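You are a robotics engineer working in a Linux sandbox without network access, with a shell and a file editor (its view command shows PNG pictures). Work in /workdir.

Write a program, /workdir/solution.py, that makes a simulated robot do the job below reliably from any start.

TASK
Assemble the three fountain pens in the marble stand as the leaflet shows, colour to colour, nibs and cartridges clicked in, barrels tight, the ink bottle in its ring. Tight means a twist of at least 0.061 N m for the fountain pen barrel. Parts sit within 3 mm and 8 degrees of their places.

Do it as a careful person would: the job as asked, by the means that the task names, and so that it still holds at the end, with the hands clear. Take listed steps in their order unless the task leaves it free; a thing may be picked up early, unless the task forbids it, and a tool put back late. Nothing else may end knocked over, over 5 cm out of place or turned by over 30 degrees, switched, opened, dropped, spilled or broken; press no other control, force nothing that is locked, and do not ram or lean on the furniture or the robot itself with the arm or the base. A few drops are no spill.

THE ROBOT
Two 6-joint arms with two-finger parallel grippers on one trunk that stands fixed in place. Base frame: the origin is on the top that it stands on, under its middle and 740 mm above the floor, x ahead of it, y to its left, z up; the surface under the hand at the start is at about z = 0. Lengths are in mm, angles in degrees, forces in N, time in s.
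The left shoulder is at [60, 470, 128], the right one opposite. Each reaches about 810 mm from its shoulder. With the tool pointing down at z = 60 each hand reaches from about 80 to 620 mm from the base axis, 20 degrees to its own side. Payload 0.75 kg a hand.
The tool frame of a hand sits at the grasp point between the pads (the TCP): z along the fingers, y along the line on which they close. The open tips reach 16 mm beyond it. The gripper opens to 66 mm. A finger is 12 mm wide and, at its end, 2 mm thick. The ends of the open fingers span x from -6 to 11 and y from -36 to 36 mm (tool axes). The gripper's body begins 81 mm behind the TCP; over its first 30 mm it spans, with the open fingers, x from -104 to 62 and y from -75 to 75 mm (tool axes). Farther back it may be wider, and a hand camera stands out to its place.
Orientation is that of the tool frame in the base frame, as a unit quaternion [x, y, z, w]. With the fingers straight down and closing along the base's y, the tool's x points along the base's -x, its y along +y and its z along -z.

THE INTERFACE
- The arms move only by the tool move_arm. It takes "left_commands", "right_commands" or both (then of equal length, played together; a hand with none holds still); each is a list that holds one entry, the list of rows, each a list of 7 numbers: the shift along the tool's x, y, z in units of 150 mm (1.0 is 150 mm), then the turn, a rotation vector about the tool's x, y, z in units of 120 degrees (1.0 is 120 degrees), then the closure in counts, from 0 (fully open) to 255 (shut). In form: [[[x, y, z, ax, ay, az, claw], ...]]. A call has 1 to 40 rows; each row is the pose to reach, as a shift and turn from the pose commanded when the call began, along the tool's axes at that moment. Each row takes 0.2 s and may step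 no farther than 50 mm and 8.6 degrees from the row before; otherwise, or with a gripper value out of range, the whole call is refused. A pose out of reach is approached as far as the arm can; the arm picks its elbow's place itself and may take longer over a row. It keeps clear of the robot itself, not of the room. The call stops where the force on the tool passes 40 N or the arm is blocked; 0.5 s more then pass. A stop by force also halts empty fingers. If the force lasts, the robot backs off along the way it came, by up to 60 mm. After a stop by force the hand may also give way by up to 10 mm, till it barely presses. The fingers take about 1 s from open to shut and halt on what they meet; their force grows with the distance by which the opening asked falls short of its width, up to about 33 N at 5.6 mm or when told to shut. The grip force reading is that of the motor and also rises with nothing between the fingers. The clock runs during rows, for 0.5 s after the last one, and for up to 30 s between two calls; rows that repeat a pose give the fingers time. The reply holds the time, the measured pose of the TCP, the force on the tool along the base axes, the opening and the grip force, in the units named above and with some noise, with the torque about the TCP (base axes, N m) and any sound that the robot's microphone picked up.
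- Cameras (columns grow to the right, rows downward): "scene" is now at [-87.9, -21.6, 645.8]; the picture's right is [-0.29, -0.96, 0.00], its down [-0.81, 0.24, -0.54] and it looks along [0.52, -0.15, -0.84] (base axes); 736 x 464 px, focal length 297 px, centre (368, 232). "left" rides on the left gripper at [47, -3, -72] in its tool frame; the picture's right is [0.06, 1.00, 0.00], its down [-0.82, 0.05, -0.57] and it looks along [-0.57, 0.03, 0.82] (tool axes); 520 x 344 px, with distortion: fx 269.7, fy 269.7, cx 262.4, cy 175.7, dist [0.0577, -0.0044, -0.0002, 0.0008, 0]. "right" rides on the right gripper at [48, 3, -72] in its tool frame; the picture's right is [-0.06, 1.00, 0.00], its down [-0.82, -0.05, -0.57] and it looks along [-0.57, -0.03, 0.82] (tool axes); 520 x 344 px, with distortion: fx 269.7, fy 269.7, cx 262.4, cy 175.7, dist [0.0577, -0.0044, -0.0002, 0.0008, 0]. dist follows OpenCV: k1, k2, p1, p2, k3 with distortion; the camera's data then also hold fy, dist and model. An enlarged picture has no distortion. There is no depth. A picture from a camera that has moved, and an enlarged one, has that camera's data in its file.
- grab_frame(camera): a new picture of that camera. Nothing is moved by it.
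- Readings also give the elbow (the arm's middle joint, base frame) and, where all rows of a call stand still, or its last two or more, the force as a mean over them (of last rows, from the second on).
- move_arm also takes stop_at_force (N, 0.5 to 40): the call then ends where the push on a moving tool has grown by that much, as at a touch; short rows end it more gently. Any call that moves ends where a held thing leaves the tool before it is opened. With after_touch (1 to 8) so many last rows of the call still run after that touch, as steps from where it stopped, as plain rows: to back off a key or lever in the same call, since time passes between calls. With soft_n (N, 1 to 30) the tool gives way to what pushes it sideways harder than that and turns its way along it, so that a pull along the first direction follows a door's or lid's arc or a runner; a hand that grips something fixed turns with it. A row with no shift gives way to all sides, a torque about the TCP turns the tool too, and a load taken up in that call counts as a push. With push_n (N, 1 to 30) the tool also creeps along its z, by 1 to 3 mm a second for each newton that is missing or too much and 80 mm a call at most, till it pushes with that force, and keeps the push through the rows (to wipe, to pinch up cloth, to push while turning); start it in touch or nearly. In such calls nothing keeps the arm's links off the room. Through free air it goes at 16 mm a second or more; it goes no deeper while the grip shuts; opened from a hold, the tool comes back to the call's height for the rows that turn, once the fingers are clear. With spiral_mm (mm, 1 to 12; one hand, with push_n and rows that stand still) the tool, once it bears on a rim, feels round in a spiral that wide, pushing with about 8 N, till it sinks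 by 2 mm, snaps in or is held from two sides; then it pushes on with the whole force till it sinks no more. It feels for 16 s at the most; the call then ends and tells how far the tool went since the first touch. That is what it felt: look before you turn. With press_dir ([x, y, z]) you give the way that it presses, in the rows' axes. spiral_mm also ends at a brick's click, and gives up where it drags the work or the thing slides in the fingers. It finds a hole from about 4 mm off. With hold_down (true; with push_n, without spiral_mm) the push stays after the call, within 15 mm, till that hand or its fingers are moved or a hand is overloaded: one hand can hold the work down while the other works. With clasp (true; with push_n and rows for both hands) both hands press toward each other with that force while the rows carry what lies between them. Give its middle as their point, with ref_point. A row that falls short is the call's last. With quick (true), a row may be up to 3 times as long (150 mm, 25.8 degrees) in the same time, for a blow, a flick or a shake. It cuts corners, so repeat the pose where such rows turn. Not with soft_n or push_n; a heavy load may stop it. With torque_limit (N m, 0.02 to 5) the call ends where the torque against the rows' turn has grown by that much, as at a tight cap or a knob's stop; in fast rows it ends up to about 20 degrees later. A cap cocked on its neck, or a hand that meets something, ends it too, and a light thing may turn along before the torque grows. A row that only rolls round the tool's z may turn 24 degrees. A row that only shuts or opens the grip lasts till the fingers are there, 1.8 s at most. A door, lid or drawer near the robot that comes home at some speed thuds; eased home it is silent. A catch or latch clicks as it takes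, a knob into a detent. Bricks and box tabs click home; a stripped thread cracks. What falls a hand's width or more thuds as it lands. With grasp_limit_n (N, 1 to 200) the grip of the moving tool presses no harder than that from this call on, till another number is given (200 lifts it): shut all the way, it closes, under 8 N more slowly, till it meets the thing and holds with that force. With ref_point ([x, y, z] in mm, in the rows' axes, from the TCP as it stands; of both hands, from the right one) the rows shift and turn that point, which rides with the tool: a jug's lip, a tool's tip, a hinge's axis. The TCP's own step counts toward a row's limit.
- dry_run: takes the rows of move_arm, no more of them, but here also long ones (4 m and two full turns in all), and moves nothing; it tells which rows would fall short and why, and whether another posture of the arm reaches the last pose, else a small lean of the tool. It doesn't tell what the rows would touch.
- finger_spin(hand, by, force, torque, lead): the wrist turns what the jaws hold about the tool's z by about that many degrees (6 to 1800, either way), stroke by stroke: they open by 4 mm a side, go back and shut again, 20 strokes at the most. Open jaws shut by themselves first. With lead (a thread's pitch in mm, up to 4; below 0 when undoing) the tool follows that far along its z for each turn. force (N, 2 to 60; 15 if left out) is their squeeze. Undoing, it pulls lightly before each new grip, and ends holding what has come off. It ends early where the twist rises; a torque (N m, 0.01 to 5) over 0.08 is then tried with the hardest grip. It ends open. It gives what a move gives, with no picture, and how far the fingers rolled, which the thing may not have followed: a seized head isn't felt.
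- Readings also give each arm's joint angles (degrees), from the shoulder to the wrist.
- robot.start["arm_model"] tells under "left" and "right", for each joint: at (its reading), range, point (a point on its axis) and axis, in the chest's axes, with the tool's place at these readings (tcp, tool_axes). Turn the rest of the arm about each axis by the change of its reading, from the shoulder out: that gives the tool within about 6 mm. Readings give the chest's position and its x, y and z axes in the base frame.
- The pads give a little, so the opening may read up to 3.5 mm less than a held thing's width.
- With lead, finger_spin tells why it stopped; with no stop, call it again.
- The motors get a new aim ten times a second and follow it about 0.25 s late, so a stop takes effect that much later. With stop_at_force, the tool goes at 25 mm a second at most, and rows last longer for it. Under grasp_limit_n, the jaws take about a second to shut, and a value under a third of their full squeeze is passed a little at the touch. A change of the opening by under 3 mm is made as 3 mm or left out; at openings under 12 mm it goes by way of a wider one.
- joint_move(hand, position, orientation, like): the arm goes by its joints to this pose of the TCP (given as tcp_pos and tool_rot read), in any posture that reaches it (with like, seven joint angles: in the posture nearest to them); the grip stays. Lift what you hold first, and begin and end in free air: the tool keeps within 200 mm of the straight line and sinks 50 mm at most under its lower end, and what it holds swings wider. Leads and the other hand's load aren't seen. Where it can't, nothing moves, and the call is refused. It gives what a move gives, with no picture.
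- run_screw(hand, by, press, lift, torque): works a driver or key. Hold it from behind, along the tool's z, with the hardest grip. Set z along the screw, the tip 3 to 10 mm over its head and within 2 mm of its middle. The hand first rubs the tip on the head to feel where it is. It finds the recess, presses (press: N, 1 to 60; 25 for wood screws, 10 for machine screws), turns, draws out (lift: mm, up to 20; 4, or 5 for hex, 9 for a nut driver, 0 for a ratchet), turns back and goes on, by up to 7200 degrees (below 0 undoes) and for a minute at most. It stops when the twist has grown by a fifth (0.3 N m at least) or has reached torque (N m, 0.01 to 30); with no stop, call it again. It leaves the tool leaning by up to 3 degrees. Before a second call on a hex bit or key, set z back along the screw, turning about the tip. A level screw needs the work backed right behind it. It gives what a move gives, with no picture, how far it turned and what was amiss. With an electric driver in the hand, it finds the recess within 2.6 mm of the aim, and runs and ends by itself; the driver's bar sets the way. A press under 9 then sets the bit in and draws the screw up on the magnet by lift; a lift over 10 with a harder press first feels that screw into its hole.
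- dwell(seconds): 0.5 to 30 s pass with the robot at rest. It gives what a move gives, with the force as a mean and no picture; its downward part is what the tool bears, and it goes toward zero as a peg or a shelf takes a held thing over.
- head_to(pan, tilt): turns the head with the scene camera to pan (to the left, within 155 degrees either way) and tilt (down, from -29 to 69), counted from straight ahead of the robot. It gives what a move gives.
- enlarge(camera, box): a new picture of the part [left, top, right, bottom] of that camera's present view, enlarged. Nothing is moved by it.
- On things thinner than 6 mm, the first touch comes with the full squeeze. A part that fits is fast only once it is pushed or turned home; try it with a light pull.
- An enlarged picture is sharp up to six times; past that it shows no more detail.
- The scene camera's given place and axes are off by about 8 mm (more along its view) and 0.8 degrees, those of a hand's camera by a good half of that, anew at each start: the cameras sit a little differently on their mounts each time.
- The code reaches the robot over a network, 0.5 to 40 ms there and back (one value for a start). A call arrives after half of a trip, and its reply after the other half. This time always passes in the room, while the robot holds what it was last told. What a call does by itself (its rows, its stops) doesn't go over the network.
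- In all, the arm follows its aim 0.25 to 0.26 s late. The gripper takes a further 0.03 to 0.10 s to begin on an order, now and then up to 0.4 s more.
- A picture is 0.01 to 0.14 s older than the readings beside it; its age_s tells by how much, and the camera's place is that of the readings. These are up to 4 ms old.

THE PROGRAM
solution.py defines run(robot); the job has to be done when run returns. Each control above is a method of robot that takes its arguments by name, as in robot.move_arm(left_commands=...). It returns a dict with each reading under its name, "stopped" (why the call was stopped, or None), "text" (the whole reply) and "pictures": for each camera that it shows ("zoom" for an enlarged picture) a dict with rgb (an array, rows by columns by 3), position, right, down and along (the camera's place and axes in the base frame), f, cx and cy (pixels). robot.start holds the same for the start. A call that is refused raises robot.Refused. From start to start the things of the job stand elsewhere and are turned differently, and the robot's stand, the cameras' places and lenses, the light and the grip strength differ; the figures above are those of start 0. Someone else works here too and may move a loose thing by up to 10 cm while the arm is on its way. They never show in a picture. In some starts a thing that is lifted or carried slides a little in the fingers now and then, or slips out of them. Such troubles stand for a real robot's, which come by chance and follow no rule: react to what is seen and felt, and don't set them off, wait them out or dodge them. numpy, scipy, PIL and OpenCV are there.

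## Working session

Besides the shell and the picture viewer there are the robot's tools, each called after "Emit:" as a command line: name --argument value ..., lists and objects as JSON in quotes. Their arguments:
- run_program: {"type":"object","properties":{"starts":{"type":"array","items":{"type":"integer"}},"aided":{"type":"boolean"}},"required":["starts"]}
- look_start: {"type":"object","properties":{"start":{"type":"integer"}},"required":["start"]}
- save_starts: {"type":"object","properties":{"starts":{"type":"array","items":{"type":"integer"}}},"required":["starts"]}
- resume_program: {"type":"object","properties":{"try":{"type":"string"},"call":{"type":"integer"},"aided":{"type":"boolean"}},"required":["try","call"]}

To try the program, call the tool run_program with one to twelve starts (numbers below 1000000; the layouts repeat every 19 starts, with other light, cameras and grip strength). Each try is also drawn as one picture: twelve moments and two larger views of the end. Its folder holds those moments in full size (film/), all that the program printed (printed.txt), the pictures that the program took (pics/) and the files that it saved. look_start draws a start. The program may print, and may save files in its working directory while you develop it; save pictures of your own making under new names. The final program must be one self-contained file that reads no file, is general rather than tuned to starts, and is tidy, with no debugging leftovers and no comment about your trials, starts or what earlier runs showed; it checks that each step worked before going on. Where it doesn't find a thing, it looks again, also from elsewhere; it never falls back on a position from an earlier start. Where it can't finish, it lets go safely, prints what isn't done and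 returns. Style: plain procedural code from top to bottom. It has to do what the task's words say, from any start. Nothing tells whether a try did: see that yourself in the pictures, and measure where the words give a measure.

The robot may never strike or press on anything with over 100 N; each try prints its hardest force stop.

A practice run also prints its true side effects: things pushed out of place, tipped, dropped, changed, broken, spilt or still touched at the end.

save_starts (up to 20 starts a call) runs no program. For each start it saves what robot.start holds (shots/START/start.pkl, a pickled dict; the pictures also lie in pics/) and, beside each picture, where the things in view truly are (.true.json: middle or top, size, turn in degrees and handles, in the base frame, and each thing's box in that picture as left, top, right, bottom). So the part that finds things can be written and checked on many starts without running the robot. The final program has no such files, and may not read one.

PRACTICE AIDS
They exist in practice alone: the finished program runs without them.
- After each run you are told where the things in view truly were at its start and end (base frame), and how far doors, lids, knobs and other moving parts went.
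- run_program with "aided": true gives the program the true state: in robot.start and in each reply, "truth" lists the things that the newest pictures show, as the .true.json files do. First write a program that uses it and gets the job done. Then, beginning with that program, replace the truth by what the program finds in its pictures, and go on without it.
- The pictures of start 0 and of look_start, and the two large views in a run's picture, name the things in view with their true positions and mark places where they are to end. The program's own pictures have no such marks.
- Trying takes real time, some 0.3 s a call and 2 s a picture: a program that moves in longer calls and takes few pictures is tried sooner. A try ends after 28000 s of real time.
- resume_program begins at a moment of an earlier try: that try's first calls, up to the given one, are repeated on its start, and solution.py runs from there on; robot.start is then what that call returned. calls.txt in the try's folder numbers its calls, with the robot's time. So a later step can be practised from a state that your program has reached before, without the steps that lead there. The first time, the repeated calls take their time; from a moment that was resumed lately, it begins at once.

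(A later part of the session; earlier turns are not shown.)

```bash
cd /workdir; cat src/c_*.py src/d_arm.py
```

```text
# ---------------------------------------------------------------- fitting shapes to pictures

NOTHING = np.zeros((0, 3, 3))
WOOD = np.array([0.24, 0.32, 4.8])
STAGES = ((3, False), (2, False), (1, False), (0.6, False), (0.3, True), (0.2, True))
SHARP_STAGES = ((1, True), (0.6, True), (0.4, True), (0.3, True), (0.2, True))


def tones(rgb):
    """Red over green, green over blue, and brightness, as logarithms."""
    log = np.log(cv2.GaussianBlur(rgb.astype(np.float32), (0, 0), 1.0) + 10)
    return np.dstack([log[..., 0] - log[..., 1], log[..., 1] - log[..., 2], log.mean(2)])


def colour_cast(shot):
    """How far a camera and the light shift the tones, told from the wooden top."""
    values = tones(shot['rgb']).reshape(-1, 3)
    wood = values[(np.abs(values - WOOD) < [0.15, 0.18, 0.6]).all(1)]
    return np.median(wood, axis=0) - WOOD if len(wood) > 1000 else np.zeros(3)


def prepare(shot, cast):
    """A picture, with a map for each material of how much every pixel looks like it."""
    rgb = shot['rgb'].astype(np.float32)
    a, b, light = np.moveaxis(tones(rgb) - cast, -1, 0)
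    maps = [ramp(a - 0.7 * np.maximum(b, 0), 0.1, 0.55),
            ramp(-b - 0.3 * a, -0.1, 0.3),
            ramp(b - np.maximum(a - 0.3, 0), 0.4, 0.95),
            ramp(b, 0.1, 0.5),
            ramp(np.hypot(a - 0.03, b - 0.03), 0.35, 0.1),
            ramp(np.hypot(a, b), 0.35, 0.15) * ramp(light, 4.6, 4.0),
            ramp(np.hypot(a - 0.05, b - 0.05), 0.4, 0.15) * ramp(light, 3.9, 4.4)]
    return {'f': shot['f'], 'centre': np.array([shot['cx'], shot['cy']]) - 0.5, 'pose': camera_of(shot),
            'rgb': cv2.GaussianBlur(rgb, (0, 0), 0.7), 'maps': np.stack(maps).astype(np.float32)}


def camera_of(shot):
    u, _, v = np.linalg.svd(np.array([shot['right'], shot['down'], shot['along']]).T)
    pose = shift(*shot['position'])
    pose[:3, :3] = u @ v
    return pose


def pixels(picture, points):
    return points[..., :2] / points[..., 2:] * picture['f'] + picture['centre']


def sample(image, where):
    where = where.astype(np.float32)
    return cv2.remap(image, where[..., 0], where[..., 1], cv2.INTER_LINEAR, borderMode=cv2.BORDER_REPLICATE)


def hidden(points, triangles):
    """Which points lie behind one of the triangles, seen from the origin."""
    a, b, c = triangles.transpose(1, 0, 2)
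    volume = (np.cross(a, b) * c).sum(1)
    a, b, c, volume = (v[volume < -1e-6] for v in (a, b, c, volume))
    u, v, w = points @ np.cross(a, b).T, points @ np.cross(b, c).T, points @ np.cross(c, a).T
    return ((u < 0) & (v < 0) & (w < 0) & ((u + v + w) * 0.994 < volume)).any(1)


def chosen(table, keep):
    return {key: column[keep] for key, column in table.items()}


def outline(shape, pose, blockers):
    """The edge points that a camera at the origin sees of a shape."""
    edges = shape['edges']
    ray = unit(inv(pose)[:3, 3] - edges[:, :3])
    facing1, facing2 = (ray * edges[:, 6:9]).sum(1), (ray * edges[:, 9:12]).sum(1)
    rim = (facing1 > 0) != (facing2 > 0)
    keep = rim | ((edges[:, 14] > 0) & (np.minimum(facing1, facing2) > 0.08))
    edges, ray, rim, first = edges[keep], ray[keep], rim[keep], facing1[keep] > 0
    outward = np.where(rim[:, None], edges[:, 6:9] + edges[:, 9:12], np.cross(edges[:, 6:9], edges[:, 3:6]))
    side = np.cross(ray, edges[:, 3:6])
    seen_length = norm(side, axis=1)
    side = unit(side * np.sign((side * outward).sum(1))[:, None]) @ pose[:3, :3].T
    points = apply(pose, edges[:, :3])
    triangles = np.vstack([apply(pose, shape['triangles']), blockers])
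    visible = (points[:, 2] > 20) & (seen_length > 0.15) & ~hidden(points + 0.3 * side * rim[:, None], triangles)
    return chosen({'point': edges[:, :3], 'normal': unit(side[:, :2]), 'weight': edges[:, 15] * seen_length, 'index': np.flatnonzero(keep),
                   'inner': np.where(first, edges[:, 12], edges[:, 13]).astype(int),
                   'outer': np.where(rim, -1, edges[:, 13]).astype(int)}, visible)


def in_picture(picture, marks, pose, by_material):
    where = pixels(picture, apply(pose, marks['point']))
    keep = ((where > 4) & (where < np.array(picture['rgb'].shape[1::-1]) - 5)).all(1)
    if by_material:
        keep &= (marks['inner'] != marks['outer']) & (marks['inner'] != PLAIN)
    return chosen({**marks, 'pixel': where}, keep)


def edge_strength(picture, marks, reach, fine):
    """How much of an edge there is along each mark's normal, in half pixels out to reach."""
    steps = np.arange(-2 * reach - 3, 2 * reach + 4) / 2
    where = marks['pixel'][:, None] + steps[None, :, None] * marks['normal'][:, None]
    if fine:
        tangent = (marks['normal'][:, ::-1] * [1, -1])[:, None]
        colour = sum(sample(picture['rgb'], where + k * tangent) for k in (-1.5, 0, 1.5)) / 3
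        change = colour[:, 4:-2] - colour[:, 2:-4]
        level = np.median(colour.mean(2), axis=1, keepdims=True) + 30
        return 6 * np.sqrt(0.3 * change.mean(2) ** 2 + 2 * change.var(2)) / level
    strength = np.zeros((len(where), 4 * reach + 1), np.float32)
    for material in range(PLAIN):
        sign = ((marks['inner'] == material) * 1.0 - (marks['outer'] == material)) / np.where(marks['outer'] >= 0, 2, 1)
        if sign.any():
            likeness = sample(picture['maps'][material], where[sign != 0])
            strength[sign != 0] += (likeness[:, :-6] - likeness[:, 6:]) * sign[sign != 0, None]
    return strength


def find_edges(picture, marks, reach, fine):
    """Adds to the marks where the nearest clear edge lies, and how clear it is."""
    strength = edge_strength(picture, marks, reach, fine)
    steps = np.arange(-2 * reach, 2 * reach + 1) / 2
    peak = np.zeros(strength.shape, bool)
    peak[:, 1:-1] = (strength[:, 1:-1] >= strength[:, :-2]) & (strength[:, 1:-1] > strength[:, 2:])
    score = np.where(peak, np.minimum(strength, 0.7) * np.exp(-0.7 * (steps / reach) ** 2), 0)
    rows, best = np.arange(len(score)), np.clip(score.argmax(1), 1, len(steps) - 2)
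    a, b, c = (strength[rows, best + k] for k in (-1, 0, 1))
    offset = steps[best] + 0.5 * np.clip(0.5 * (a - c) / np.minimum(a - 2 * b + c, -1e-6), -0.5, 0.5)
    return {**marks, 'aim': (marks['pixel'] * marks['normal']).sum(1) + offset, 'clear': ramp(score[rows, best], 0.07, 0.3)}


def misfit(picture, marks, pose):
    """The marks' distances from their edges, and how a twist of the pose changes them."""
    points = apply(pose, marks['point'])
    normal, depth = marks['normal'], points[:, 2:]
    slope = np.c_[normal, -(normal * points[:, :2] / depth).sum(1)] * picture['f'] / depth @ pose[:3, :3]
    return marks['aim'] - (pixels(picture, points) * normal).sum(1), np.c_[slope, np.radians(np.cross(marks['point'], slope))]


def colour_score(picture, marks, offsets, stride):
    """How well the marks' materials end at their edges, for each offset in the picture."""
    score = np.zeros(len(offsets))
    for material in set(marks['inner']) - {PLAIN}:
        some = chosen(marks, (marks['inner'] == material) & (marks['outer'] != material))
        if len(some['point']):
            where, across = some['pixel'][:, None] + offsets, max(2, stride) * some['normal'][:, None]
            score += some['weight'] @ (sample(picture['maps'][material], where - across) - sample(picture['maps'][material], where + across))
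    return score / max(marks['weight'] @ ((marks['inner'] != PLAIN) & (marks['outer'] != marks['inner'])), 1)


def edge_score(picture, marks, offsets, stride):
    """How well the marks lie along edges of any kind, for each offset in the picture."""
    log = np.log(picture['rgb'] + 30)
    log -= 0.6 * log.mean(2, keepdims=True)
    dx, dy = cv2.Sobel(log, -1, 1, 0), cv2.Sobel(log, -1, 0, 1)
    tensor = cv2.GaussianBlur(np.dstack([(dx * dx - dy * dy).sum(2), 2 * (dx * dy).sum(2)]), (0, 0), 0.6 * stride) * stride
    x, y = marks['normal'].T
    along = (sample(tensor, marks['pixel'][:, None] + offsets) * np.c_[x * x - y * y, 2 * x * y][:, None]).sum(2)
    return marks['weight'] @ (along / (np.abs(along) + 0.1)) / marks['weight'].sum()


def slide_onto(picture, shape, pose, blockers, reach, by_edges=False):
    """Slides a shape across the picture, by up to reach pixels, to where it fits best. Also gives how well."""
    marks = in_picture(picture, outline(shape, pose, blockers), pose, not by_edges)
    if len(marks['point']) < 10:
        return pose, 0.0
    stride = max(1.5, reach / 22)
    steps = np.arange(-reach, reach + 1, stride)
    offsets = np.stack(np.meshgrid(steps, steps), -1).reshape(-1, 2)
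    marks = chosen(marks, slice(None, None, 1 + len(marks['point']) // 400))
    score = colour_score(picture, marks, offsets, stride)
    if by_edges:
        score = 0.3 * score + edge_score(picture, marks, offsets, stride)
    middle = apply(pose, marks['point'].mean(0))
    middle = middle / middle[2]
    best = (score * (1 - 0.15 * (norm(offsets, axis=1) / reach) ** 2)).argmax()
    return turn_between(middle, middle + np.r_[offsets[best] / picture['f'], 0]) @ pose, score[best]


def colours_agree(picture, shape, pose, blockers):
    """Whether a shape's coloured faces show their own colour more than one of the others."""
    marks = in_picture(picture, outline(shape, pose, blockers), pose, False)
    marks = chosen(marks, marks['inner'] <= YELLOW)
    if len(set(marks['inner'])) != 1:
        return True
    inside = (marks['pixel'] - 0.8 * picture['f'] / norm(pose[:3, 3]) * marks['normal'])[None]
    return np.argmax([sample(picture['maps'][colour], inside).mean() for colour in COLOURS]) == marks['inner'][0]


def fit(views, expected, spread, start, stages=STAGES):
    """Fits one pose, in the camera's frame, to views of (picture, shape, blockers).

    spread is the covariance of the twist from the expected pose. Returns the pose, its
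    covariance, and the share and length of the outline that lies on edges.
    """
    pose, prior = start, inv(spread)
    information, on_edge, length = prior, 0.0, 0.0
    for reach_mm, fine in stages:
        found = []
        for picture, shape, blockers in views:
            marks = in_picture(picture, outline(shape, pose, blockers), pose, not fine)
            if len(marks['point']):
                depth = np.median(apply(pose, marks['point'])[:, 2])
                reach = max(2 if fine else 3, round(reach_mm * picture['f'] / depth))
                found.append((picture, find_edges(picture, marks, reach, fine), reach))
        for tolerance in (0.6, 0.4, 0.3, 0.25):
            information, pull, on_edge, length = prior.copy(), -prior @ to_twist(inv(expected) @ pose), 0.0, 0.0
            for picture, marks, reach in found:
                miss, slope = misfit(picture, marks, pose)
                scale = max(0.5, reach * tolerance)
                weight = 0.25 * marks['clear'] * marks['weight'] / (scale + miss ** 2 / scale) ** 2
                information += slope.T @ (slope * weight[:, None])
                pull += slope.T @ (weight * miss)
                on_edge += marks['weight'] @ ((np.abs(miss) < max(1.0, 0.35 * reach)) & (marks['clear'] > 0.3))
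                length += marks['weight'].sum()
            pose = pose @ from_twist(np.linalg.solve(information, pull))
    return {'pose': pose, 'spread': inv(information), 'match': on_edge / max(length, 1e-6), 'length': length}


# ---------------------------------------------------------------- the arms
# The readings come from the motors. An arm's 'error' holds what truly has to be added
# to its six joints and to its shoulder's place.

UPPER_ARM, UPPER_ARM_BEND, FOREARM, HAND = 305.85, 11.227, 300.0, 199.7
JOINT_RANGE = np.array([[-165, -95, 12, -160, 14, -168], [165, 66, 170, 160, 121, 168]])
STIFFNESS = np.array([43, 265, 227, 10, 37, 10.4])  # N m per radian


def new_arm(name, start):
    side = 1 if name == 'left' else -1
    arm = {'name': name, 'side': side, 'shoulder': np.array([60.0, 470.0 * side, 128.0]), 'claw': 0, 'load': None,
           'error': np.zeros(9), 'ready': False, 'tried': []}
    arm['aim'] = read_pose(start, arm)
    arm['mount'] = arm['stated_mount'] = inv(arm['aim']) @ camera_of(start['pictures'][name])
    return arm


def links(arm, q):
    """Elbow, wrist and tool pose at these joint angles."""
    base = shift(*arm['shoulder']) @ turn(z=q[0])
    elbow = base @ turn(y=q[1] + UPPER_ARM_BEND) @ shift(z=UPPER_ARM)
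    wrist = elbow @ turn(y=q[2] - UPPER_ARM_BEND) @ shift(z=FOREARM)
    return elbow[:3, 3], wrist[:3, 3], wrist @ turn(z=q[3]) @ turn(y=q[4]) @ turn(z=q[5]) @ shift(z=HAND)


def joints(arm, pose):
    """Joint angles for a tool pose; beyond reach, those of the stretched arm."""
    x, y, z = pose[:3, 3] - HAND * pose[:3, 2] - arm['shoulder']
    span = np.sqrt(x * x + y * y + z * z)
    heading, slope = np.degrees(np.arctan2([y, np.hypot(x, y)], [x, z]))
    excess = UPPER_ARM ** 2 - FOREARM ** 2
    raised, lowered = np.degrees(np.arccos(np.clip([(span ** 2 + excess) / (2 * UPPER_ARM * span), (span ** 2 - excess) / (2 * FOREARM * span)], -1, 1)))
    m = (turn(z=heading) @ turn(y=slope + lowered))[:3, :3].T @ pose[:3, :3]
    wrist = np.degrees([np.arctan2(m[1, 2], m[0, 2]), np.arccos(np.clip(m[2, 2], -1, 1)), np.arctan2(m[2, 1], -m[2, 0])])
    return np.r_[heading, slope - raised - UPPER_ARM_BEND, raised + lowered + UPPER_ARM_BEND, wrist]


def true_pose(arm, q, error):
    return shift(*error[6:]) @ links(arm, q + error[:6])[2]


def joints_for(arm, pose):
    """The joint readings at which the tool truly has a pose."""
    return joints(arm, shift(*-arm['error'][6:]) @ pose) - arm['error'][:6]


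def reserve(arm, pose):
    """How many degrees a pose leaves to the nearest joint limit; below zero it is out of reach."""
    q = joints_for(arm, pose)
    return min((q - JOINT_RANGE[0]).min(), (JOINT_RANGE[1] - q).min(), q[2] - UPPER_ARM_BEND - 14)


def read_pose(readings, arm):
    pose = shift(*readings[arm['name'] + '_tcp_pos'])
    pose[:3, :3] = Rotation.from_quat(readings[arm['name'] + '_tool_rot']).as_matrix()
    return pose


def present_joints(cell, arm):
    return joints(arm, read_pose(cell['now'], arm))


def tool_pose(cell, arm):
    return true_pose(arm, present_joints(cell, arm), arm['error'])


def opening(cell, arm):
    return cell['now'][arm['name'] + '_width']


def holds(cell, arm):
    return opening(cell, arm) > 0.45 * arm['load']['width']


def command(cell, control, **arguments):
    """Works a control and keeps its readings. A snap means that the part in the hand has clicked in."""
    cell['now'] = getattr(cell['robot'], control)(**arguments)
    if any(line.startswith('heard') and 'snap' in line for line in cell['now']['text'].splitlines()):
        for arm in cell['arms']:
            if arm['load'] and arm['load']['kind'] in CLICKING:
                arm['load']['fast'] = True
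    return cell['now']


def play(cell, arm, aims, **options):
    """Sends the tool through these commanded poses."""
    while aims:
        rows = [to_twist(inv(arm['aim']) @ aim) / [150, 150, 150, 120, 120, 120] for aim in aims[:40]]
        count = next((k for k, row in enumerate(rows) if norm(row[3:]) > 1.4), len(rows))
        reply = command(cell, 'move_arm', **{arm['name'] + '_commands': [[[*map(float, row), arm['claw']] for row in rows[:count]]]}, **options)
        if reply['stopped']:
            arm['aim'] = resting_aim(cell, arm)
            raise Setback(f"the {arm['name']} arm stopped: {reply['stopped']}")
        arm['aim'], aims = aims[count - 1], aims[count:]
        if arm['load'] and not holds(cell, arm):
            raise Setback('it left the fingers')


def straight(start, end, stride):
    way = to_twist(inv(start) @ end)
    count = int(max(norm(way[:3]) / stride, norm(way[3:]) / 6)) + 1
    return [start @ from_twist(way * k / count) for k in range(1, count + 1)]


def friction_band(arm, q):
    """The least and the greatest lead of the command over each joint that leave it at rest."""
    _, wrist, tool = links(arm, q)
    reach = norm(((wrist + tool[:3, 3]) / 2 - arm['shoulder'])[:2])
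    return np.array([[-0.08, 0.35 - 0.0045 * reach, -0.75, -0.1, -0.15, -0.1], [0.08, 0.38 - 0.0016 * reach, -0.2, 0.1, 0.1, 0.15]])


def follow(cell, arm, path, settle=0):
    """Takes the tool through true poses, leading each joint by what its friction and load hold back, and waits so many rows."""
    q = present_joints(cell, arm)
    lead, aims = joints(arm, arm['aim']) - q, [arm['aim']]
    for k, pose in enumerate(path):
        goal = joints_for(arm, pose)
        low, high = friction_band(arm, goal)
        edge = np.where(goal > q, high, low)
        short = (edge - lead) * (goal - q) > 0
        lead = lead + (edge - lead) * np.where(short, ramp(np.abs(goal - q), 0.02, 0.12), 0.4)
        for aim in [q + lead] * (k == 0 and len(path) > 1) + [goal + lead]:
            aims += straight(aims[-1], links(arm, aim)[2], 45)
        q = goal
    play(cell, arm, aims[1:] + aims[-1:] * settle)


def move(cell, arm, pose, stride=10):
    follow(cell, arm, straight(tool_pose(cell, arm), pose, stride))


def resting_aim(cell, arm):
    """The commanded pose that leaves the arm where it is."""
    q = present_joints(cell, arm)
    return links(arm, q + friction_band(arm, q).mean(0))[2]


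def relax(cell, arm):
    """Takes off whatever the arm presses or pulls with."""
    play(cell, arm, straight(arm['aim'], resting_aim(cell, arm), 10))


def press(cell, arm, pose, point, force):
    """Holds the tool at a true pose while one of its points pushes with a force, given in N along the base axes."""
    q = joints_for(arm, pose)
    levers = np.array([apply(links(arm, q + e)[2], point) - apply(links(arm, q - e)[2], point) for e in np.eye(6)]) / np.radians(2000)
    give = np.degrees(levers @ force / STIFFNESS)
    low, high = friction_band(arm, q)
    lead = give + low + (high - low) * ramp(give, -0.1, 0.1)
    play(cell, arm, straight(arm['aim'], links(arm, q + lead)[2], 3))


def lack(cell, arm, pose, point=(0, 0, 0)):
    """How far a point of the tool still is from where a tool pose would have it, along the base axes."""
    return apply(pose, point) - apply(tool_pose(cell, arm), point)


def creep(cell, arm, end, way, point=(0, 0, 0)):
    """Goes straight to a pose in small steps, from a way (a vector) short of it, and aims off by what a point of the tool
    has missed so far. Ends early where the tool is held up. Gives the distance that is left."""
    trim, along = np.zeros(3), unit(way)
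    for share in np.linspace(1, 0, int(norm(way) / 3.2) + 2)[1:]:
        pose = shift(*-share * way) @ end
        move(cell, arm, shift(*trim) @ pose, 2)
        miss = lack(cell, arm, pose, point)
        trim = np.clip(trim + 0.5 * miss, -3, 3)
        if miss @ along > 5.5:
            break
    return lack(cell, arm, end, point) @ along


def set_jaws(cell, arm, width, **options):
    arm['claw'] = int(np.clip(255 * (1 - width / 66), 0, 255))
    play(cell, arm, [arm['aim']], **options)
    return opening(cell, arm)


def jump(cell, arm, aim):
    """Goes to a commanded pose by the joints, which also makes the commanded pose known again."""
    like = np.insert(joints(arm, aim) * [-arm['side'], 1, 1, -arm['side'], 1, -arm['side']], 2, 0)
    with suppress(cell['robot'].Refused):
        command(cell, 'joint_move', hand=arm['name'], position=aim[:3, 3].tolist(),
                orientation=Rotation.from_matrix(aim[:3, :3]).as_quat().tolist(), like=like.tolist())
        arm['aim'] = aim
```

```bash
cd /workdir; cat src/e_*.py src/f_*.py
```

```text
# ---------------------------------------------------------------- looking with the hands

HAND_F, HAND_CENTRE, HAND_SIZE = 272.0, np.array([262.4, 175.7]), np.array([520.0, 344.0])


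def zoom_on(cell, camera, low, high, size):
    """An enlarged picture that holds the box from low to high, at most six times enlarged."""
    part = size * np.clip(((high - low) / size).max(), 1 / 6, 1)
    corner = np.clip((low + high - part) / 2, 0, size - part)
    return prepare(cell['robot'].enlarge(camera=camera, box=[*map(float, corner), *map(float, corner + part)])['pictures']['zoom'], cell['cast'][camera])


def hand_picture(cell, arm, points, margin):
    """A picture of these points in the camera's frame, with a margin in mm around them."""
    depth = np.maximum(points[:, 2:], 30)
    where, margin = points[:, :2] / depth * HAND_F + HAND_CENTRE, margin / depth * HAND_F
    low, high = np.clip((where - margin).min(0), 0, HAND_SIZE), np.clip((where + margin).max(0), 0, HAND_SIZE)
    return zoom_on(cell, arm['name'], low, high, HAND_SIZE)


def find_mount(cell, arm):
    """Finds where the camera sits on the hand from how the fingers look at several openings."""
    views = []
    for width in (66, 40, 18):
        shape = finger_shape(set_jaws(cell, arm, width))
        for points in (shape['edges'][:, :3], shape['edges'][shape['edges'][:, 2] > 0, :3]):
            views.append((hand_picture(cell, arm, apply(inv(arm['mount']), points), 8), shape, NOTHING))
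    expected = inv(arm['stated_mount'])
    lever = twist_map(arm['stated_mount'])
    spread = lever @ np.diag(np.array([4, 4, 10, 0.5, 0.5, 0.5]) ** 2) @ lever.T
    result = fit(views, expected, spread, expected, ((8, False), (6, False), (4, False)) + STAGES)
    arm['mount'] = inv(result['pose'])


def twist_map(pose):
    """Takes a small twist in a pose's own frame to the frame that the pose is given in."""
    rotation = pose[:3, :3]
    return np.block([[rotation, np.radians(np.cross(pose[:3, 3], rotation.T).T)], [np.zeros((3, 3)), rotation]])


def in_the_way(cell, arm, tool, but):
    """Triangles, in the camera's frame, of the fingers and of the things near its view."""
    found = [apply(inv(arm['mount']), finger_shape(opening(cell, arm) - 1.5)['triangles'])]
    for thing in cell['things']:
        if thing is not but and thing['shape'] and thing['pose'] is not None:
            pose = inv(arm['mount']) @ (thing['grip'] if thing is arm['load'] else inv(tool) @ thing['pose'])
            if pose[2, 3] > 20 and norm(pose[:3, 3]) < 400:
                found.append(apply(pose, thing['shape']['triangles']))
    return np.vstack(found)


def best_fit(picture, shape, expected, spread, blockers, reach, size):
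    """The best of the fits from several starts, and from further ones while none fits well."""
    by_colour = tuple((mm, False) for mm in (8, 5) if mm < size / 20) + STAGES
    turns = [turn(z=yaw) for yaw in ((-22, -7, 8, 23) if spread[5, 5] > 15 ** 2 else (0,))]
    further = [from_twist(sign * column) for column in np.linalg.cholesky(spread).T[2:] for sign in (-1.3, 1.3)] * int(size < 150)
    best = {'match': -1}
    for k, (offset, by_edges) in enumerate(list(product(turns, (False, True))) + list(product(further, [True]))):
        if k < 2 * len(turns) or best['match'] < 0.72:
            start = slide_onto(picture, shape, expected @ offset, blockers, reach, by_edges)[0]
            result = fit([(picture, shape, blockers)], expected, spread, start, SHARP_STAGES if by_edges else by_colour)
            best = max(best, result, key=lambda entry: entry['match'])
    return best


def measure(cell, arm, shape, expected, spread, blockers):
    """Fits a shape in the hand camera's frame, enlarging further while that helps."""
    points = outline(shape, expected, NOTHING)['point']
    if len(points) < 10:
        return {'match': 0}
    lever = twist_map(inv(shift(*points.mean(0))))[:3]
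    doubt = 2.5 * np.sqrt(np.linalg.eigvalsh(lever @ spread @ lever.T)[-1]) + 1
    picture = hand_picture(cell, arm, apply(expected, points), doubt)
    size, depth = np.ptp(points, axis=0).max(), max(apply(expected, points.mean(0))[2], 30)
    result = best_fit(picture, shape, expected, spread, blockers, doubt * picture['f'] / depth, size)
    if doubt > 0.3 * size and picture['f'] < 4 * HAND_F:
        closer = hand_picture(cell, arm, apply(result['pose'], points), 4)
        starts = result['pose'], slide_onto(closer, shape, result['pose'], blockers, 3 * closer['f'] / depth, True)[0]
        sharper = max((fit([(closer, shape, blockers)], expected, spread, start, SHARP_STAGES) for start in starts), key=lambda entry: entry['match'])
        if sharper['match'] > result['match'] - 0.2:
            picture, result = closer, sharper
    if not colours_agree(picture, shape, result['pose'], blockers):
        return {'match': 0}
    return {**result, 'joints': joints(arm, picture['pose'] @ inv(arm['stated_mount']))}


def support(result):
    """The length of outline that speaks for a fit, less the length that speaks against it."""
    return (2 * result['match'] - 1) * result['length']


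def look(cell, arm, thing, doubt, guesses=()):
    """Measures a thing that is not in the hand. doubt is how far it may be off, along and about its own axes."""
    tool = tool_pose(cell, arm)
    shape, spread, blockers = above(thing['shape'], thing['sunk']), np.diag(np.square(doubt)), in_the_way(cell, arm, tool, thing)
    results = [measure(cell, arm, shape, inv(tool @ arm['mount']) @ pose, spread, blockers) for pose in (thing['pose'], *guesses)]
    result = max((result for result in results if result['match'] >= 0.45), key=support, default=None)
    if result is None:
        cell['missing'] = thing
        thing['sought'].append(thing['pose'])
        raise Setback(f'the {name_of(thing)} is not where it was')
    seen_at(cell, thing, true_pose(arm, result['joints'], arm['error']) @ arm['mount'] @ result['pose'])
    return result


def look_at_load(cell, arm):
    """Measures how the held part sits in the fingers, and searches farther where it has slid or swung."""
    part, best = arm['load'], {'match': 0}
    blockers = apply(inv(arm['mount']), finger_shape(opening(cell, arm) - 1.5)['triangles'])
    lever, before = twist_map(inv(shift(z=-10) @ part['grip'])), part['grip']
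    near, far = (2, 0.5, 2, 1.5, 4, 2), (5, 0.5, 7, 1.5, 10, 3)
    for good, doubt, swing in [(1, near, 0), (0.78, far, 0)] + [(0.6, far, swing) for swing in (20, -20, 40, -40, 60, -60)]:
        if best['match'] < good:
            expected = inv(arm['mount']) @ shift(z=10) @ turn(y=swing) @ shift(z=-10) @ before
            result = measure(cell, arm, part['shape'], expected, lever @ np.diag(np.square(doubt)) @ lever.T, blockers)
            best = max(best, result, key=lambda entry: entry['match'])
    if best['match'] < 0.45:
        raise Setback('it does not sit in the fingers as it did')
    part['grip'] = arm['mount'] @ best['pose']
    if lean_of(inv(before) @ part['grip']) > 10:
        raise Setback('it has swung in the fingers')


# ---------------------------------------------------------------- room to move
# A solid is a box or a rod: the inverse of its middle's pose, its half sizes, and whether it is round.

def box(pose, low, high):
    low, high = np.array(low, float), np.array(high, float)
    return inv(pose @ shift(*(low + high) / 2)), (high - low) / 2, False


def rod(pose, radius, low, high):
    return inv(pose @ shift(z=(low + high) / 2)), np.array([radius, (high - low) / 2]), True


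# The table, the wall at its right end, the head's mast and the arms' bases.
FURNITURE = [box(np.eye(4), (-900, -1500, -100), (1500, 1500, 0)), box(np.eye(4), (-900, -1500, 0), (1500, -605, 1000)),
             rod(np.eye(4), 50, 0, 30), rod(turn(y=-19), 36, 0, 650),
             rod(shift(60, 470), 120, 0, 25), rod(shift(60, -470), 120, 0, 25), rod(shift(60, 470), 85, 0, 150), rod(shift(60, -470), 85, 0, 150)]


def solids_of(thing):
    pose, kind = thing['pose'], thing['kind']
    if kind == 'stand':
        sockets = [rod(pose @ shift(*place), 13.5, 0, 48) for place in SOCKETS.values()]
        return [box(pose, (-118, -42, 0), (118, 42, SLAB_TOP)), rod(pose @ shift(*RING), 26, 0, 32), *sockets]
    if kind == 'leaflet':
        return [box(pose @ turn(y=24), (-12, -218, 0), (120, 218, 302))]
    if kind == 'holder':
        return [box(pose, (-50, -72, 0), (51, 72, 32)), box(pose, (-50, -72, 0), (-8, 72, thing['length']))]
    return [rod(pose, thing['radius'], 0, thing['length'])]


def obstacles(cell, *but):
    things = [thing for thing in cell['things'] if thing['pose'] is not None and thing['grip'] is None and not any(thing is other for other in but)]
    unseen = [box(np.eye(4), (430, -900, 0), (900, 900, 270)), box(np.eye(4), (0, -900, 0), (900, 900, 100))]
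    return FURNITURE + unseen * (not things) + [solid for thing in things for solid in solids_of(thing)]


def gaps(points, solids):
    """Each point's distance from the nearest solid."""
    least = np.full(points.shape[:-1], np.inf)
    for to_local, half, is_round in solids:
        local = np.abs(apply(to_local, points))
        beyond = (np.stack([np.hypot(local[..., 0], local[..., 1]), local[..., 2]], -1) if is_round else local) - half
        least = np.minimum(least, norm(np.maximum(beyond, 0), axis=-1) + np.minimum(beyond.max(-1), 0))
    return least


def hand_balls(width, load=None):
    """Balls (x, y, z, radius) that cover the hand and its load."""
    balls = [(x, y, z, 6) for x in np.linspace(-104, 62, 13) for y in np.linspace(-75, 75, 12) for z in (-81, -111)
             if z == -81 or x in (-104, 62) or abs(y) == 75]
    balls += [(47, 0, -76, 22), (0, 0, -140, 60), (0, 0, -200, 50)]
    for z in (16, 10, 3, -5, -14, -24, -36, -50, -65):
        a, b, c, d = finger_section(z)
        balls += [(x, side * (width / 2 + y), z, 0) for x in (a, (a + b) / 2, b) for y in (c, d) for side in (-1, 1)]
    if load:
        radius = load['radius']
        balls += [(*apply(load['grip'], (0, 0, z)), radius) for z in np.linspace(radius, load['length'] - radius, 6)]
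    return np.array(balls)


def clearance(arm, poses, balls, solids):
    """The gap that each ball, the forearm and the back of the upper arm leave at each pose."""
    points = []
    for pose in poses:
        q = joints_for(arm, pose)
        elbow, wrist, _ = links(arm, q)
        back = apply(shift(*arm['shoulder']) @ turn(z=q[0]) @ turn(y=q[1]), [(-22, -52, 315), (-22, 52, 315)])
        points.append(np.vstack([apply(pose, balls[:, :3]), np.linspace(wrist, elbow, 7)[1:5], back]))
    return gaps(np.array(points), solids) - np.r_[balls[:, 3], [45] * 4, 0, 0]


def burden(arm, poses, balls, solids):
    """How awkward poses are, by how near they come to the joints' limits, to things, and to poses that were tried in vain.
    The fingertips need the least room."""
    room = min(reserve(arm, pose) for pose in poses)
    if room < 2:
        return np.inf
    gap = (clearance(arm, poses, balls, solids) * np.r_[1 + 5 * ramp(balls[:, 2], -40, 16), [1] * 6]).min()
    again = sum(np.exp(-norm(to_twist(inv(tried) @ poses[0]) / [150, 150, 150, 40, 40, 40]) ** 2) for tried in arm['tried'])
    return 3 * ramp(room, 22, 2) ** 2 + 6 * ramp(gap, 25, 2) ** 2 + 2 * again if gap > 2 else np.inf


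def is_hidden(points, eye, solids):
    """Whether most of the points lie in or behind solids, seen from an eye."""
    return (gaps(points[:, None] + unit(eye - points)[:, None] * np.arange(0, 400, 4)[:, None], solids).min(1) < 0).mean() > 0.5


def joint_path(arm, corners):
    path = []
    for a, b in zip(corners, corners[1:]):
        count = int((np.abs(b - a) / [3.5, 3, 3.5, 5, 5, 5.5]).max()) + 1
        path += [true_pose(arm, a + (b - a) * k / count, arm['error']) for k in range(1, count + 1)]
    return path


def routes(arm, start, goal):
    """Paths from one pose to another: raised more and more at either end, and at last with the arm drawn in between them."""
    for drawn_in, (up, down) in product((False, True), sorted(product((0, 35, 70, 140, 210), repeat=2), key=sum)):
        out = [joints_for(arm, shift(z=z) @ start) for z in range(0, up + 1, 35)]
        back = [joints_for(arm, shift(z=z) @ goal) for z in range(down, -1, -35)]
        between = [np.array([q[0], -25, 95, 0, 100, q[5]]) for q in (out[-1], back[0])] * drawn_in
        yield joint_path(arm, np.clip(out + between + back, JOINT_RANGE[0] + [0, 0, 12, 0, 0, 0], JOINT_RANGE[1]))


def travel(cell, arm, goal):
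    """Takes the tool to a pose by the first route that keeps well clear of everything, or else by the clearest."""
    start = tool_pose(cell, arm)
    balls, solids = hand_balls(opening(cell, arm), arm['load']), obstacles(cell)
    ends = clearance(arm, [start, goal], balls, solids).min(1)
    best = -np.inf, None
    for path in routes(arm, start, goal):
        gap, places = clearance(arm, path, balls, solids).min(1), np.array(path)[:, :3, 3]
        ways = [places - pose[:3, 3] for pose in (start, goal)]
        wanted_gap = np.min([end + 0.25 * norm(way, axis=1) for end, way in zip(ends, ways)], axis=0).clip(max=35)
        wanted_height = np.min([pose[2, 3] + 0.3 * norm(way[:, :2], axis=1) for pose, way in zip((start, goal), ways)], axis=0).clip(max=170)
        spare = min((gap - wanted_gap).min() + 4, 0.2 * (places[:, 2] - wanted_height).min() + 3)
        if gap.min() > min(*ends, 4) - 2 and spare > best[0] + 1:
            best = spare, path
        if best[0] > 0:
            break
    if best[1] is None:
        raise Setback(f"the {arm['name']} arm has no clear way")
    follow(cell, arm, best[1], settle=2)


def pointing_down(place, yaw, tilt=0):
    return shift(*place) @ turn(z=yaw) @ turn(y=180 + tilt)


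def park(cell, arm):
    """Takes the hand up and back to beside its own base."""
    home = pointing_down((230, 470 * arm['side'], 330), 0)
    if norm(tool_pose(cell, arm)[:3, 3] - home[:3, 3]) > 50:
        travel(cell, arm, home)
        jump(cell, arm, links(arm, joints_for(arm, home))[2])
```

```bash
cd /workdir; cat src/g_*.py src/h_*.py
```

```text
# ---------------------------------------------------------------- finding things from afar

def wide_picture(cell, camera, focal_length):
    """One sharp picture of the middle of a camera's view, put together from four enlarged ones."""
    whole = cell['first_pictures'][camera]
    x, y = whole['cx'], whole['cy']
    height, width = np.array(whole['rgb'].shape[:2]) * min(whole['f'] / focal_length, 0.46)
    rows = [[cell['robot'].enlarge(camera=camera, box=[float(v) for v in (left, top, left + width, top + height)])['pictures']['zoom']
             for left in (x - width, x)] for top in (y - height, y)]
    return prepare({**rows[0][0], 'rgb': np.vstack([np.hstack([shot['rgb'] for shot in row]) for row in rows])}, cell['cast'][camera])


def on_plane(picture, where, height):
    """The point at a height that a pixel shows."""
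    ray = picture['pose'][:3, :3] @ np.r_[(where - picture['centre']) / picture['f'], 1]
    return picture['pose'][:3, 3] + ray * (height - picture['pose'][2, 3]) / ray[2]


def distinct(found, apart):
    """Sorts (score, pose, ...) with the best first, and leaves out what lies near a better one."""
    found = sorted(found, key=lambda entry: -entry[0])
    return [a for k, a in enumerate(found) if all(norm(a[1][:3, 3] - b[1][:3, 3]) > apart for b in found[:k])]


def flat_places(picture, height, inside, outside, yaws):
    """Where a flat pattern with bare table around it lies at a height, as (score, pose), the best first."""
    grid = np.moveaxis(np.mgrid[-100:660:4, -540:540:4, height:height + 1], 0, -1)[:, :, 0]
    covered = sample(picture['maps'][[RED, BLUE, YELLOW, WHITE]].max(0), pixels(picture, apply(inv(picture['pose']), grid)))
    covered[gaps(grid * [1, 1, 0] + [0, 0, 20], FURNITURE[1:]) < 25] = 0
    around = np.moveaxis(np.mgrid[-260:261:4, -260:261:4, 0:1], 0, -1)[:, :, 0]
    found = []
    for yaw in yaws:
        x, y, _ = np.moveaxis(apply(turn(z=-yaw), around), -1, 0)
        plus, minus = inside(x, y), outside(x, y)
        score = cv2.filter2D(covered, -1, (plus / plus.sum() - 1.5 * minus / minus.sum()).astype(np.float32), borderType=cv2.BORDER_REPLICATE)
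        place = grid[np.unravel_index(score.argmax(), score.shape)]
        found.append((score.max(), shift(*place[:2]) @ turn(z=yaw)))
    return distinct(found, 60)


def find_leaflet(picture):
    """The leaflet leans back from a straight lower edge; the hands have to keep off it."""
    def sheet(x, y):
        return (x > 0) & (x < 24) & (np.abs(y) < 210)

    def beside(x, y):
        return (x > -24) & (x < np.where(np.abs(y) > 214, 24, 0)) & (np.abs(y) < 255)

    score, pose = flat_places(picture, 0, sheet, beside, range(-45, 46, 2))[0]
    return pose if score > 0.4 else None


def find_stand(cell, picture):
    """Finds the stand, and takes out of the picture as much of the camera's error as the stand tells."""
    stand = cell['stand']

    def slab(x, y):
        return (np.abs(x) < 114) & (np.abs(y) < 38)

    def beside(x, y):
        return (np.abs(x) < 140) & (np.abs(y) < 64) & ((np.abs(x) > 126) | (np.abs(y) > 50))

    results = []
    for (_, pose), flip in product(flat_places(picture, 14, slab, beside, range(0, 180, 4))[:3], (0, 180)):
        expected = inv(picture['pose']) @ pose @ turn(z=flip)
        start = slide_onto(picture, stand['shape'], expected, NOTHING, 20)[0]
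        spread = np.diag(np.square([15, 15, 15, 1, 1, 4.0]))
        results.append(fit([(picture, stand['shape'], NOTHING)], expected, spread, start, ((8, False), (5, False), (3, False), (2, False), (1, True))))
    best = max(results, key=lambda result: result['match'])
    if best['match'] < 0.5:
        return False
    pose = picture['pose'] @ best['pose']
    ray = pose[:3, 3] - picture['pose'][:3, 3]
    correction = -ray * pose[2, 3] / ray[2]
    place = pose[:3, 3] + correction
    if stand['pose'] is not None and norm(place - stand['pose'][:3, 3]) < 8:
        correction += stand['pose'][:3, 3] - place
    picture['pose'] = shift(*correction) @ picture['pose']
    put_thing(cell, stand, upright(shift(*correction) @ pose, 0))
    return True


def sightings(picture, part, postures, solids):
    """Where a part may be in one of these postures, as (score, pose, posture), the best first. A posture holds the part's
    pose over the origin, how deep it is sunk, and whether something known has to bear it."""
    likeness = cv2.blur(picture['maps'][part['colour']], (4, 4))
    tiles = cv2.dilate(likeness, np.ones((20, 20), np.uint8))[10::20, 10::20] > 0.6
    eye, to_camera, found = picture['pose'][:3, 3], inv(picture['pose']), []

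    def under(pixel, pose, height):
        point = apply(pose, (0, 0, height))
        return shift(*on_plane(picture, pixel, point[2]) - point) @ pose

    for seed in np.argwhere(tiles)[:, ::-1] * 20 + 10:
        if all(is_hidden(on_plane(picture, seed, height)[None], eye, solids) for height in (1, 60)):
            continue
        for posture in postures:
            pose, sunk, borne = posture
            axis = np.array([(0, 0, z) for z in np.linspace(sunk + 2, part['length'] - 2, 3)])
            pose = under(seed, pose, max(axis[1, 2], part['middle']))
            foot = np.r_[apply(pose, axis[1])[:2], apply(pose, axis[0])[2] - part['radius']]
            if borne and (gaps(foot, solids) > 8 or norm(foot[:2] - (250, 0)) > 650):
                continue
            seen, score = slide_onto(picture, above(part['shape'], sunk), to_camera @ pose, NOTHING, 18)
            pose = under(pixels(picture, apply(seen, axis[1])), pose, axis[1, 2])
            if score > 0.2 and not is_hidden(apply(pose, axis), eye, solids):
                found.append((score, pose, posture))
    checked = []
    for score, pose, posture in distinct(found, 10)[:5 if len(postures) == 1 else 16]:
        tipping = 2 + lean_of(pose) / 15
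        view, spread = (picture, above(part['shape'], posture[1]), NOTHING), np.diag(np.square([3, 3, 3, tipping, tipping, 20]))
        result = fit([view], to_camera @ pose, spread, to_camera @ pose, ((2, False), (1, False), (1, True)))
        checked.append((score + result['match'], pose, posture))
    return distinct(checked, 10)


def at_home(part):
    return shift(z=part['home'][0]), part['home'][1], False


def find_together(cell, picture, parts, spans):
    """The poses of upright parts that stand these distances apart, as they do in a holder."""
    best, solids = (0, None), obstacles(cell)
    for choice in product(*[sightings(picture, part, [at_home(part)], solids) for part in parts]):
        poses = [entry[1] for entry in choice]
        misfits = np.abs(np.subtract(spans_of(poses), spans))
        best = max(best, (sum(entry[0] - 0.7 for entry in choice) - misfits.sum() / 20, poses), key=lambda entry: entry[0])
    return best[1]


def spans_of(poses):
    return sorted(norm(a[:2, 3] - b[:2, 3]) for a, b in combinations(poses, 2))


def add_holder(cell, picture, row, height):
    """A holder has two rows of three holes; its parts stand in one, and the other is darker than the table."""
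    places = np.array([part['pose'][:3, 3] for part in row]) * [1, 1, 0]
    along = np.linalg.svd(places - places.mean(0))[2][0]
    poses = [shift(*places.mean(0)) @ turn(z=heading_of(along) + side) @ shift(x=29) for side in (-90, 90)]
    holes = [pixels(picture, apply(inv(picture['pose']) @ pose, [(30, y, 32) for y in (-45, 0, 45)])) for pose in poses]
    darkest = cv2.erode(picture['rgb'].min(2), np.ones((9, 9), np.uint8))
    holder = new_thing('holder', length=height, pose=poses[sample(darkest, np.array(holes)).max(1).argmin()])
    cell['things'].append(holder)
    return holder


def survey(cell, picture):
    """Looks in a picture for the parts whose places are not known yet."""
    for kind, height in (('barrel', 32), ('cartridge', 32), ('nib', 54)):
        row = [part for part in cell['parts'] if part['kind'] == kind and part['pose'] is None]
        poses = len(row) == 3 and find_together(cell, picture, row, (45, 45, 90))
        if poses:
            for part, pose in zip(row, poses):
                part['pose'] = pose
            holders = [thing for thing in cell['things'] if thing['kind'] == 'holder' and thing['length'] == height]
            holder = holders[0] if holders else add_holder(cell, picture, row, height)
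            for part in row:
                part['on'] = holder
    for part in cell['parts']:
        if part['kind'] in ('cap', 'bottle') and part['pose'] is None:
            part['pose'] = (find_together(cell, picture, [part], ()) or [None])[0]


# ---------------------------------------------------------------- choosing a hand and a grasp

TILTS = (0, -15, -30, -42, 15, 30, -54, 54, -66, 66, -78, -90)
OUT_OF_REACH = 30


def grasp_pose(part, around, tilt):
    """Where the tool takes a part: turned around its axis and tilted from it, the fingertips no lower than what it lies on."""
    held = part['pose'] @ turn(z=around) @ shift(z=part['hold'])
    pose = held @ turn(y=180 + tilt) @ shift(-3, 0, -10)
    return shift(z=max(0, held[2, 3] - part['width'] / 2 - apply(pose, [(-1.2, 0, 16), (8.7, 0, 16)])[:, 2].min()) * lies(part)) @ pose


def ways_around(part, tilt):
    """The sides from which the fingers can take a part: any or a cap's flats if it stands, from above if it lies."""
    if lies(part):
        return [heading_of(part['pose'][2, :2]) + (180 if tilt < 0 else 0)]
    return range(30, 360, 60) if part['kind'] == 'cap' else range(0, 360, 15)


def lift_of(part):
    """How far a part has to be lifted to come clear of what it stands in or on."""
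    return 12 + max(part['sunk'], part['on']['pose'][2, 3] + part['on']['length'] - part['pose'][2, 3] if part['on'] else 0)


def pick_burden(arm, part, grasp, solids):
    if reserve(arm, shift(z=lift_of(part)) @ grasp) < 2:
        return np.inf
    return burden(arm, [shift(z=4 * lies(part)) @ grasp, grasp @ shift(z=-50)], hand_balls(part['width'] + 18), solids)


def best_turn(arm, part, grip, seat, solids):
    """The turn about the seat's axis at which a part is easiest to put in, and how awkward that is."""
    balls, options = hand_balls(part['width'] + 12), []
    for yaw in range(0, 360, 60 if part['kind'] == 'cap' else 15):
        tool = seat @ turn(z=yaw) @ inv(grip)
        options.append((burden(arm, [tool, shift(z=part['entry'] + 15) @ tool, tool @ shift(z=-30)], balls, solids), yaw))
    return min(options)


def choose_grasp(cell, part, arms, solids):
    """How awkward the easiest way to take a part and put it in is, and the hand, side and tilt for it.
    Where no grasp serves for both, it is the easiest way to take the part at all."""
    best = np.inf, None
    for tilt, arm in product(TILTS, arms):
        cost = abs(tilt) / 15 + (tilt > 0) + 0.5 * (arm is not cell['arm'])
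        if cost < best[0]:
            picking, around = min((pick_burden(arm, part, grasp_pose(part, around, tilt), solids), around) for around in ways_around(part, tilt))
            if cost + picking < best[0]:
                grip = inv(grasp_pose(part, around, tilt)) @ part['pose']
                total = cost + picking + min(best_turn(arm, part, grip, seat_of(cell, part), solids)[0], OUT_OF_REACH)
                best = min(best, (total, (arm, around, tilt)), key=lambda entry: entry[0])
    return best
```

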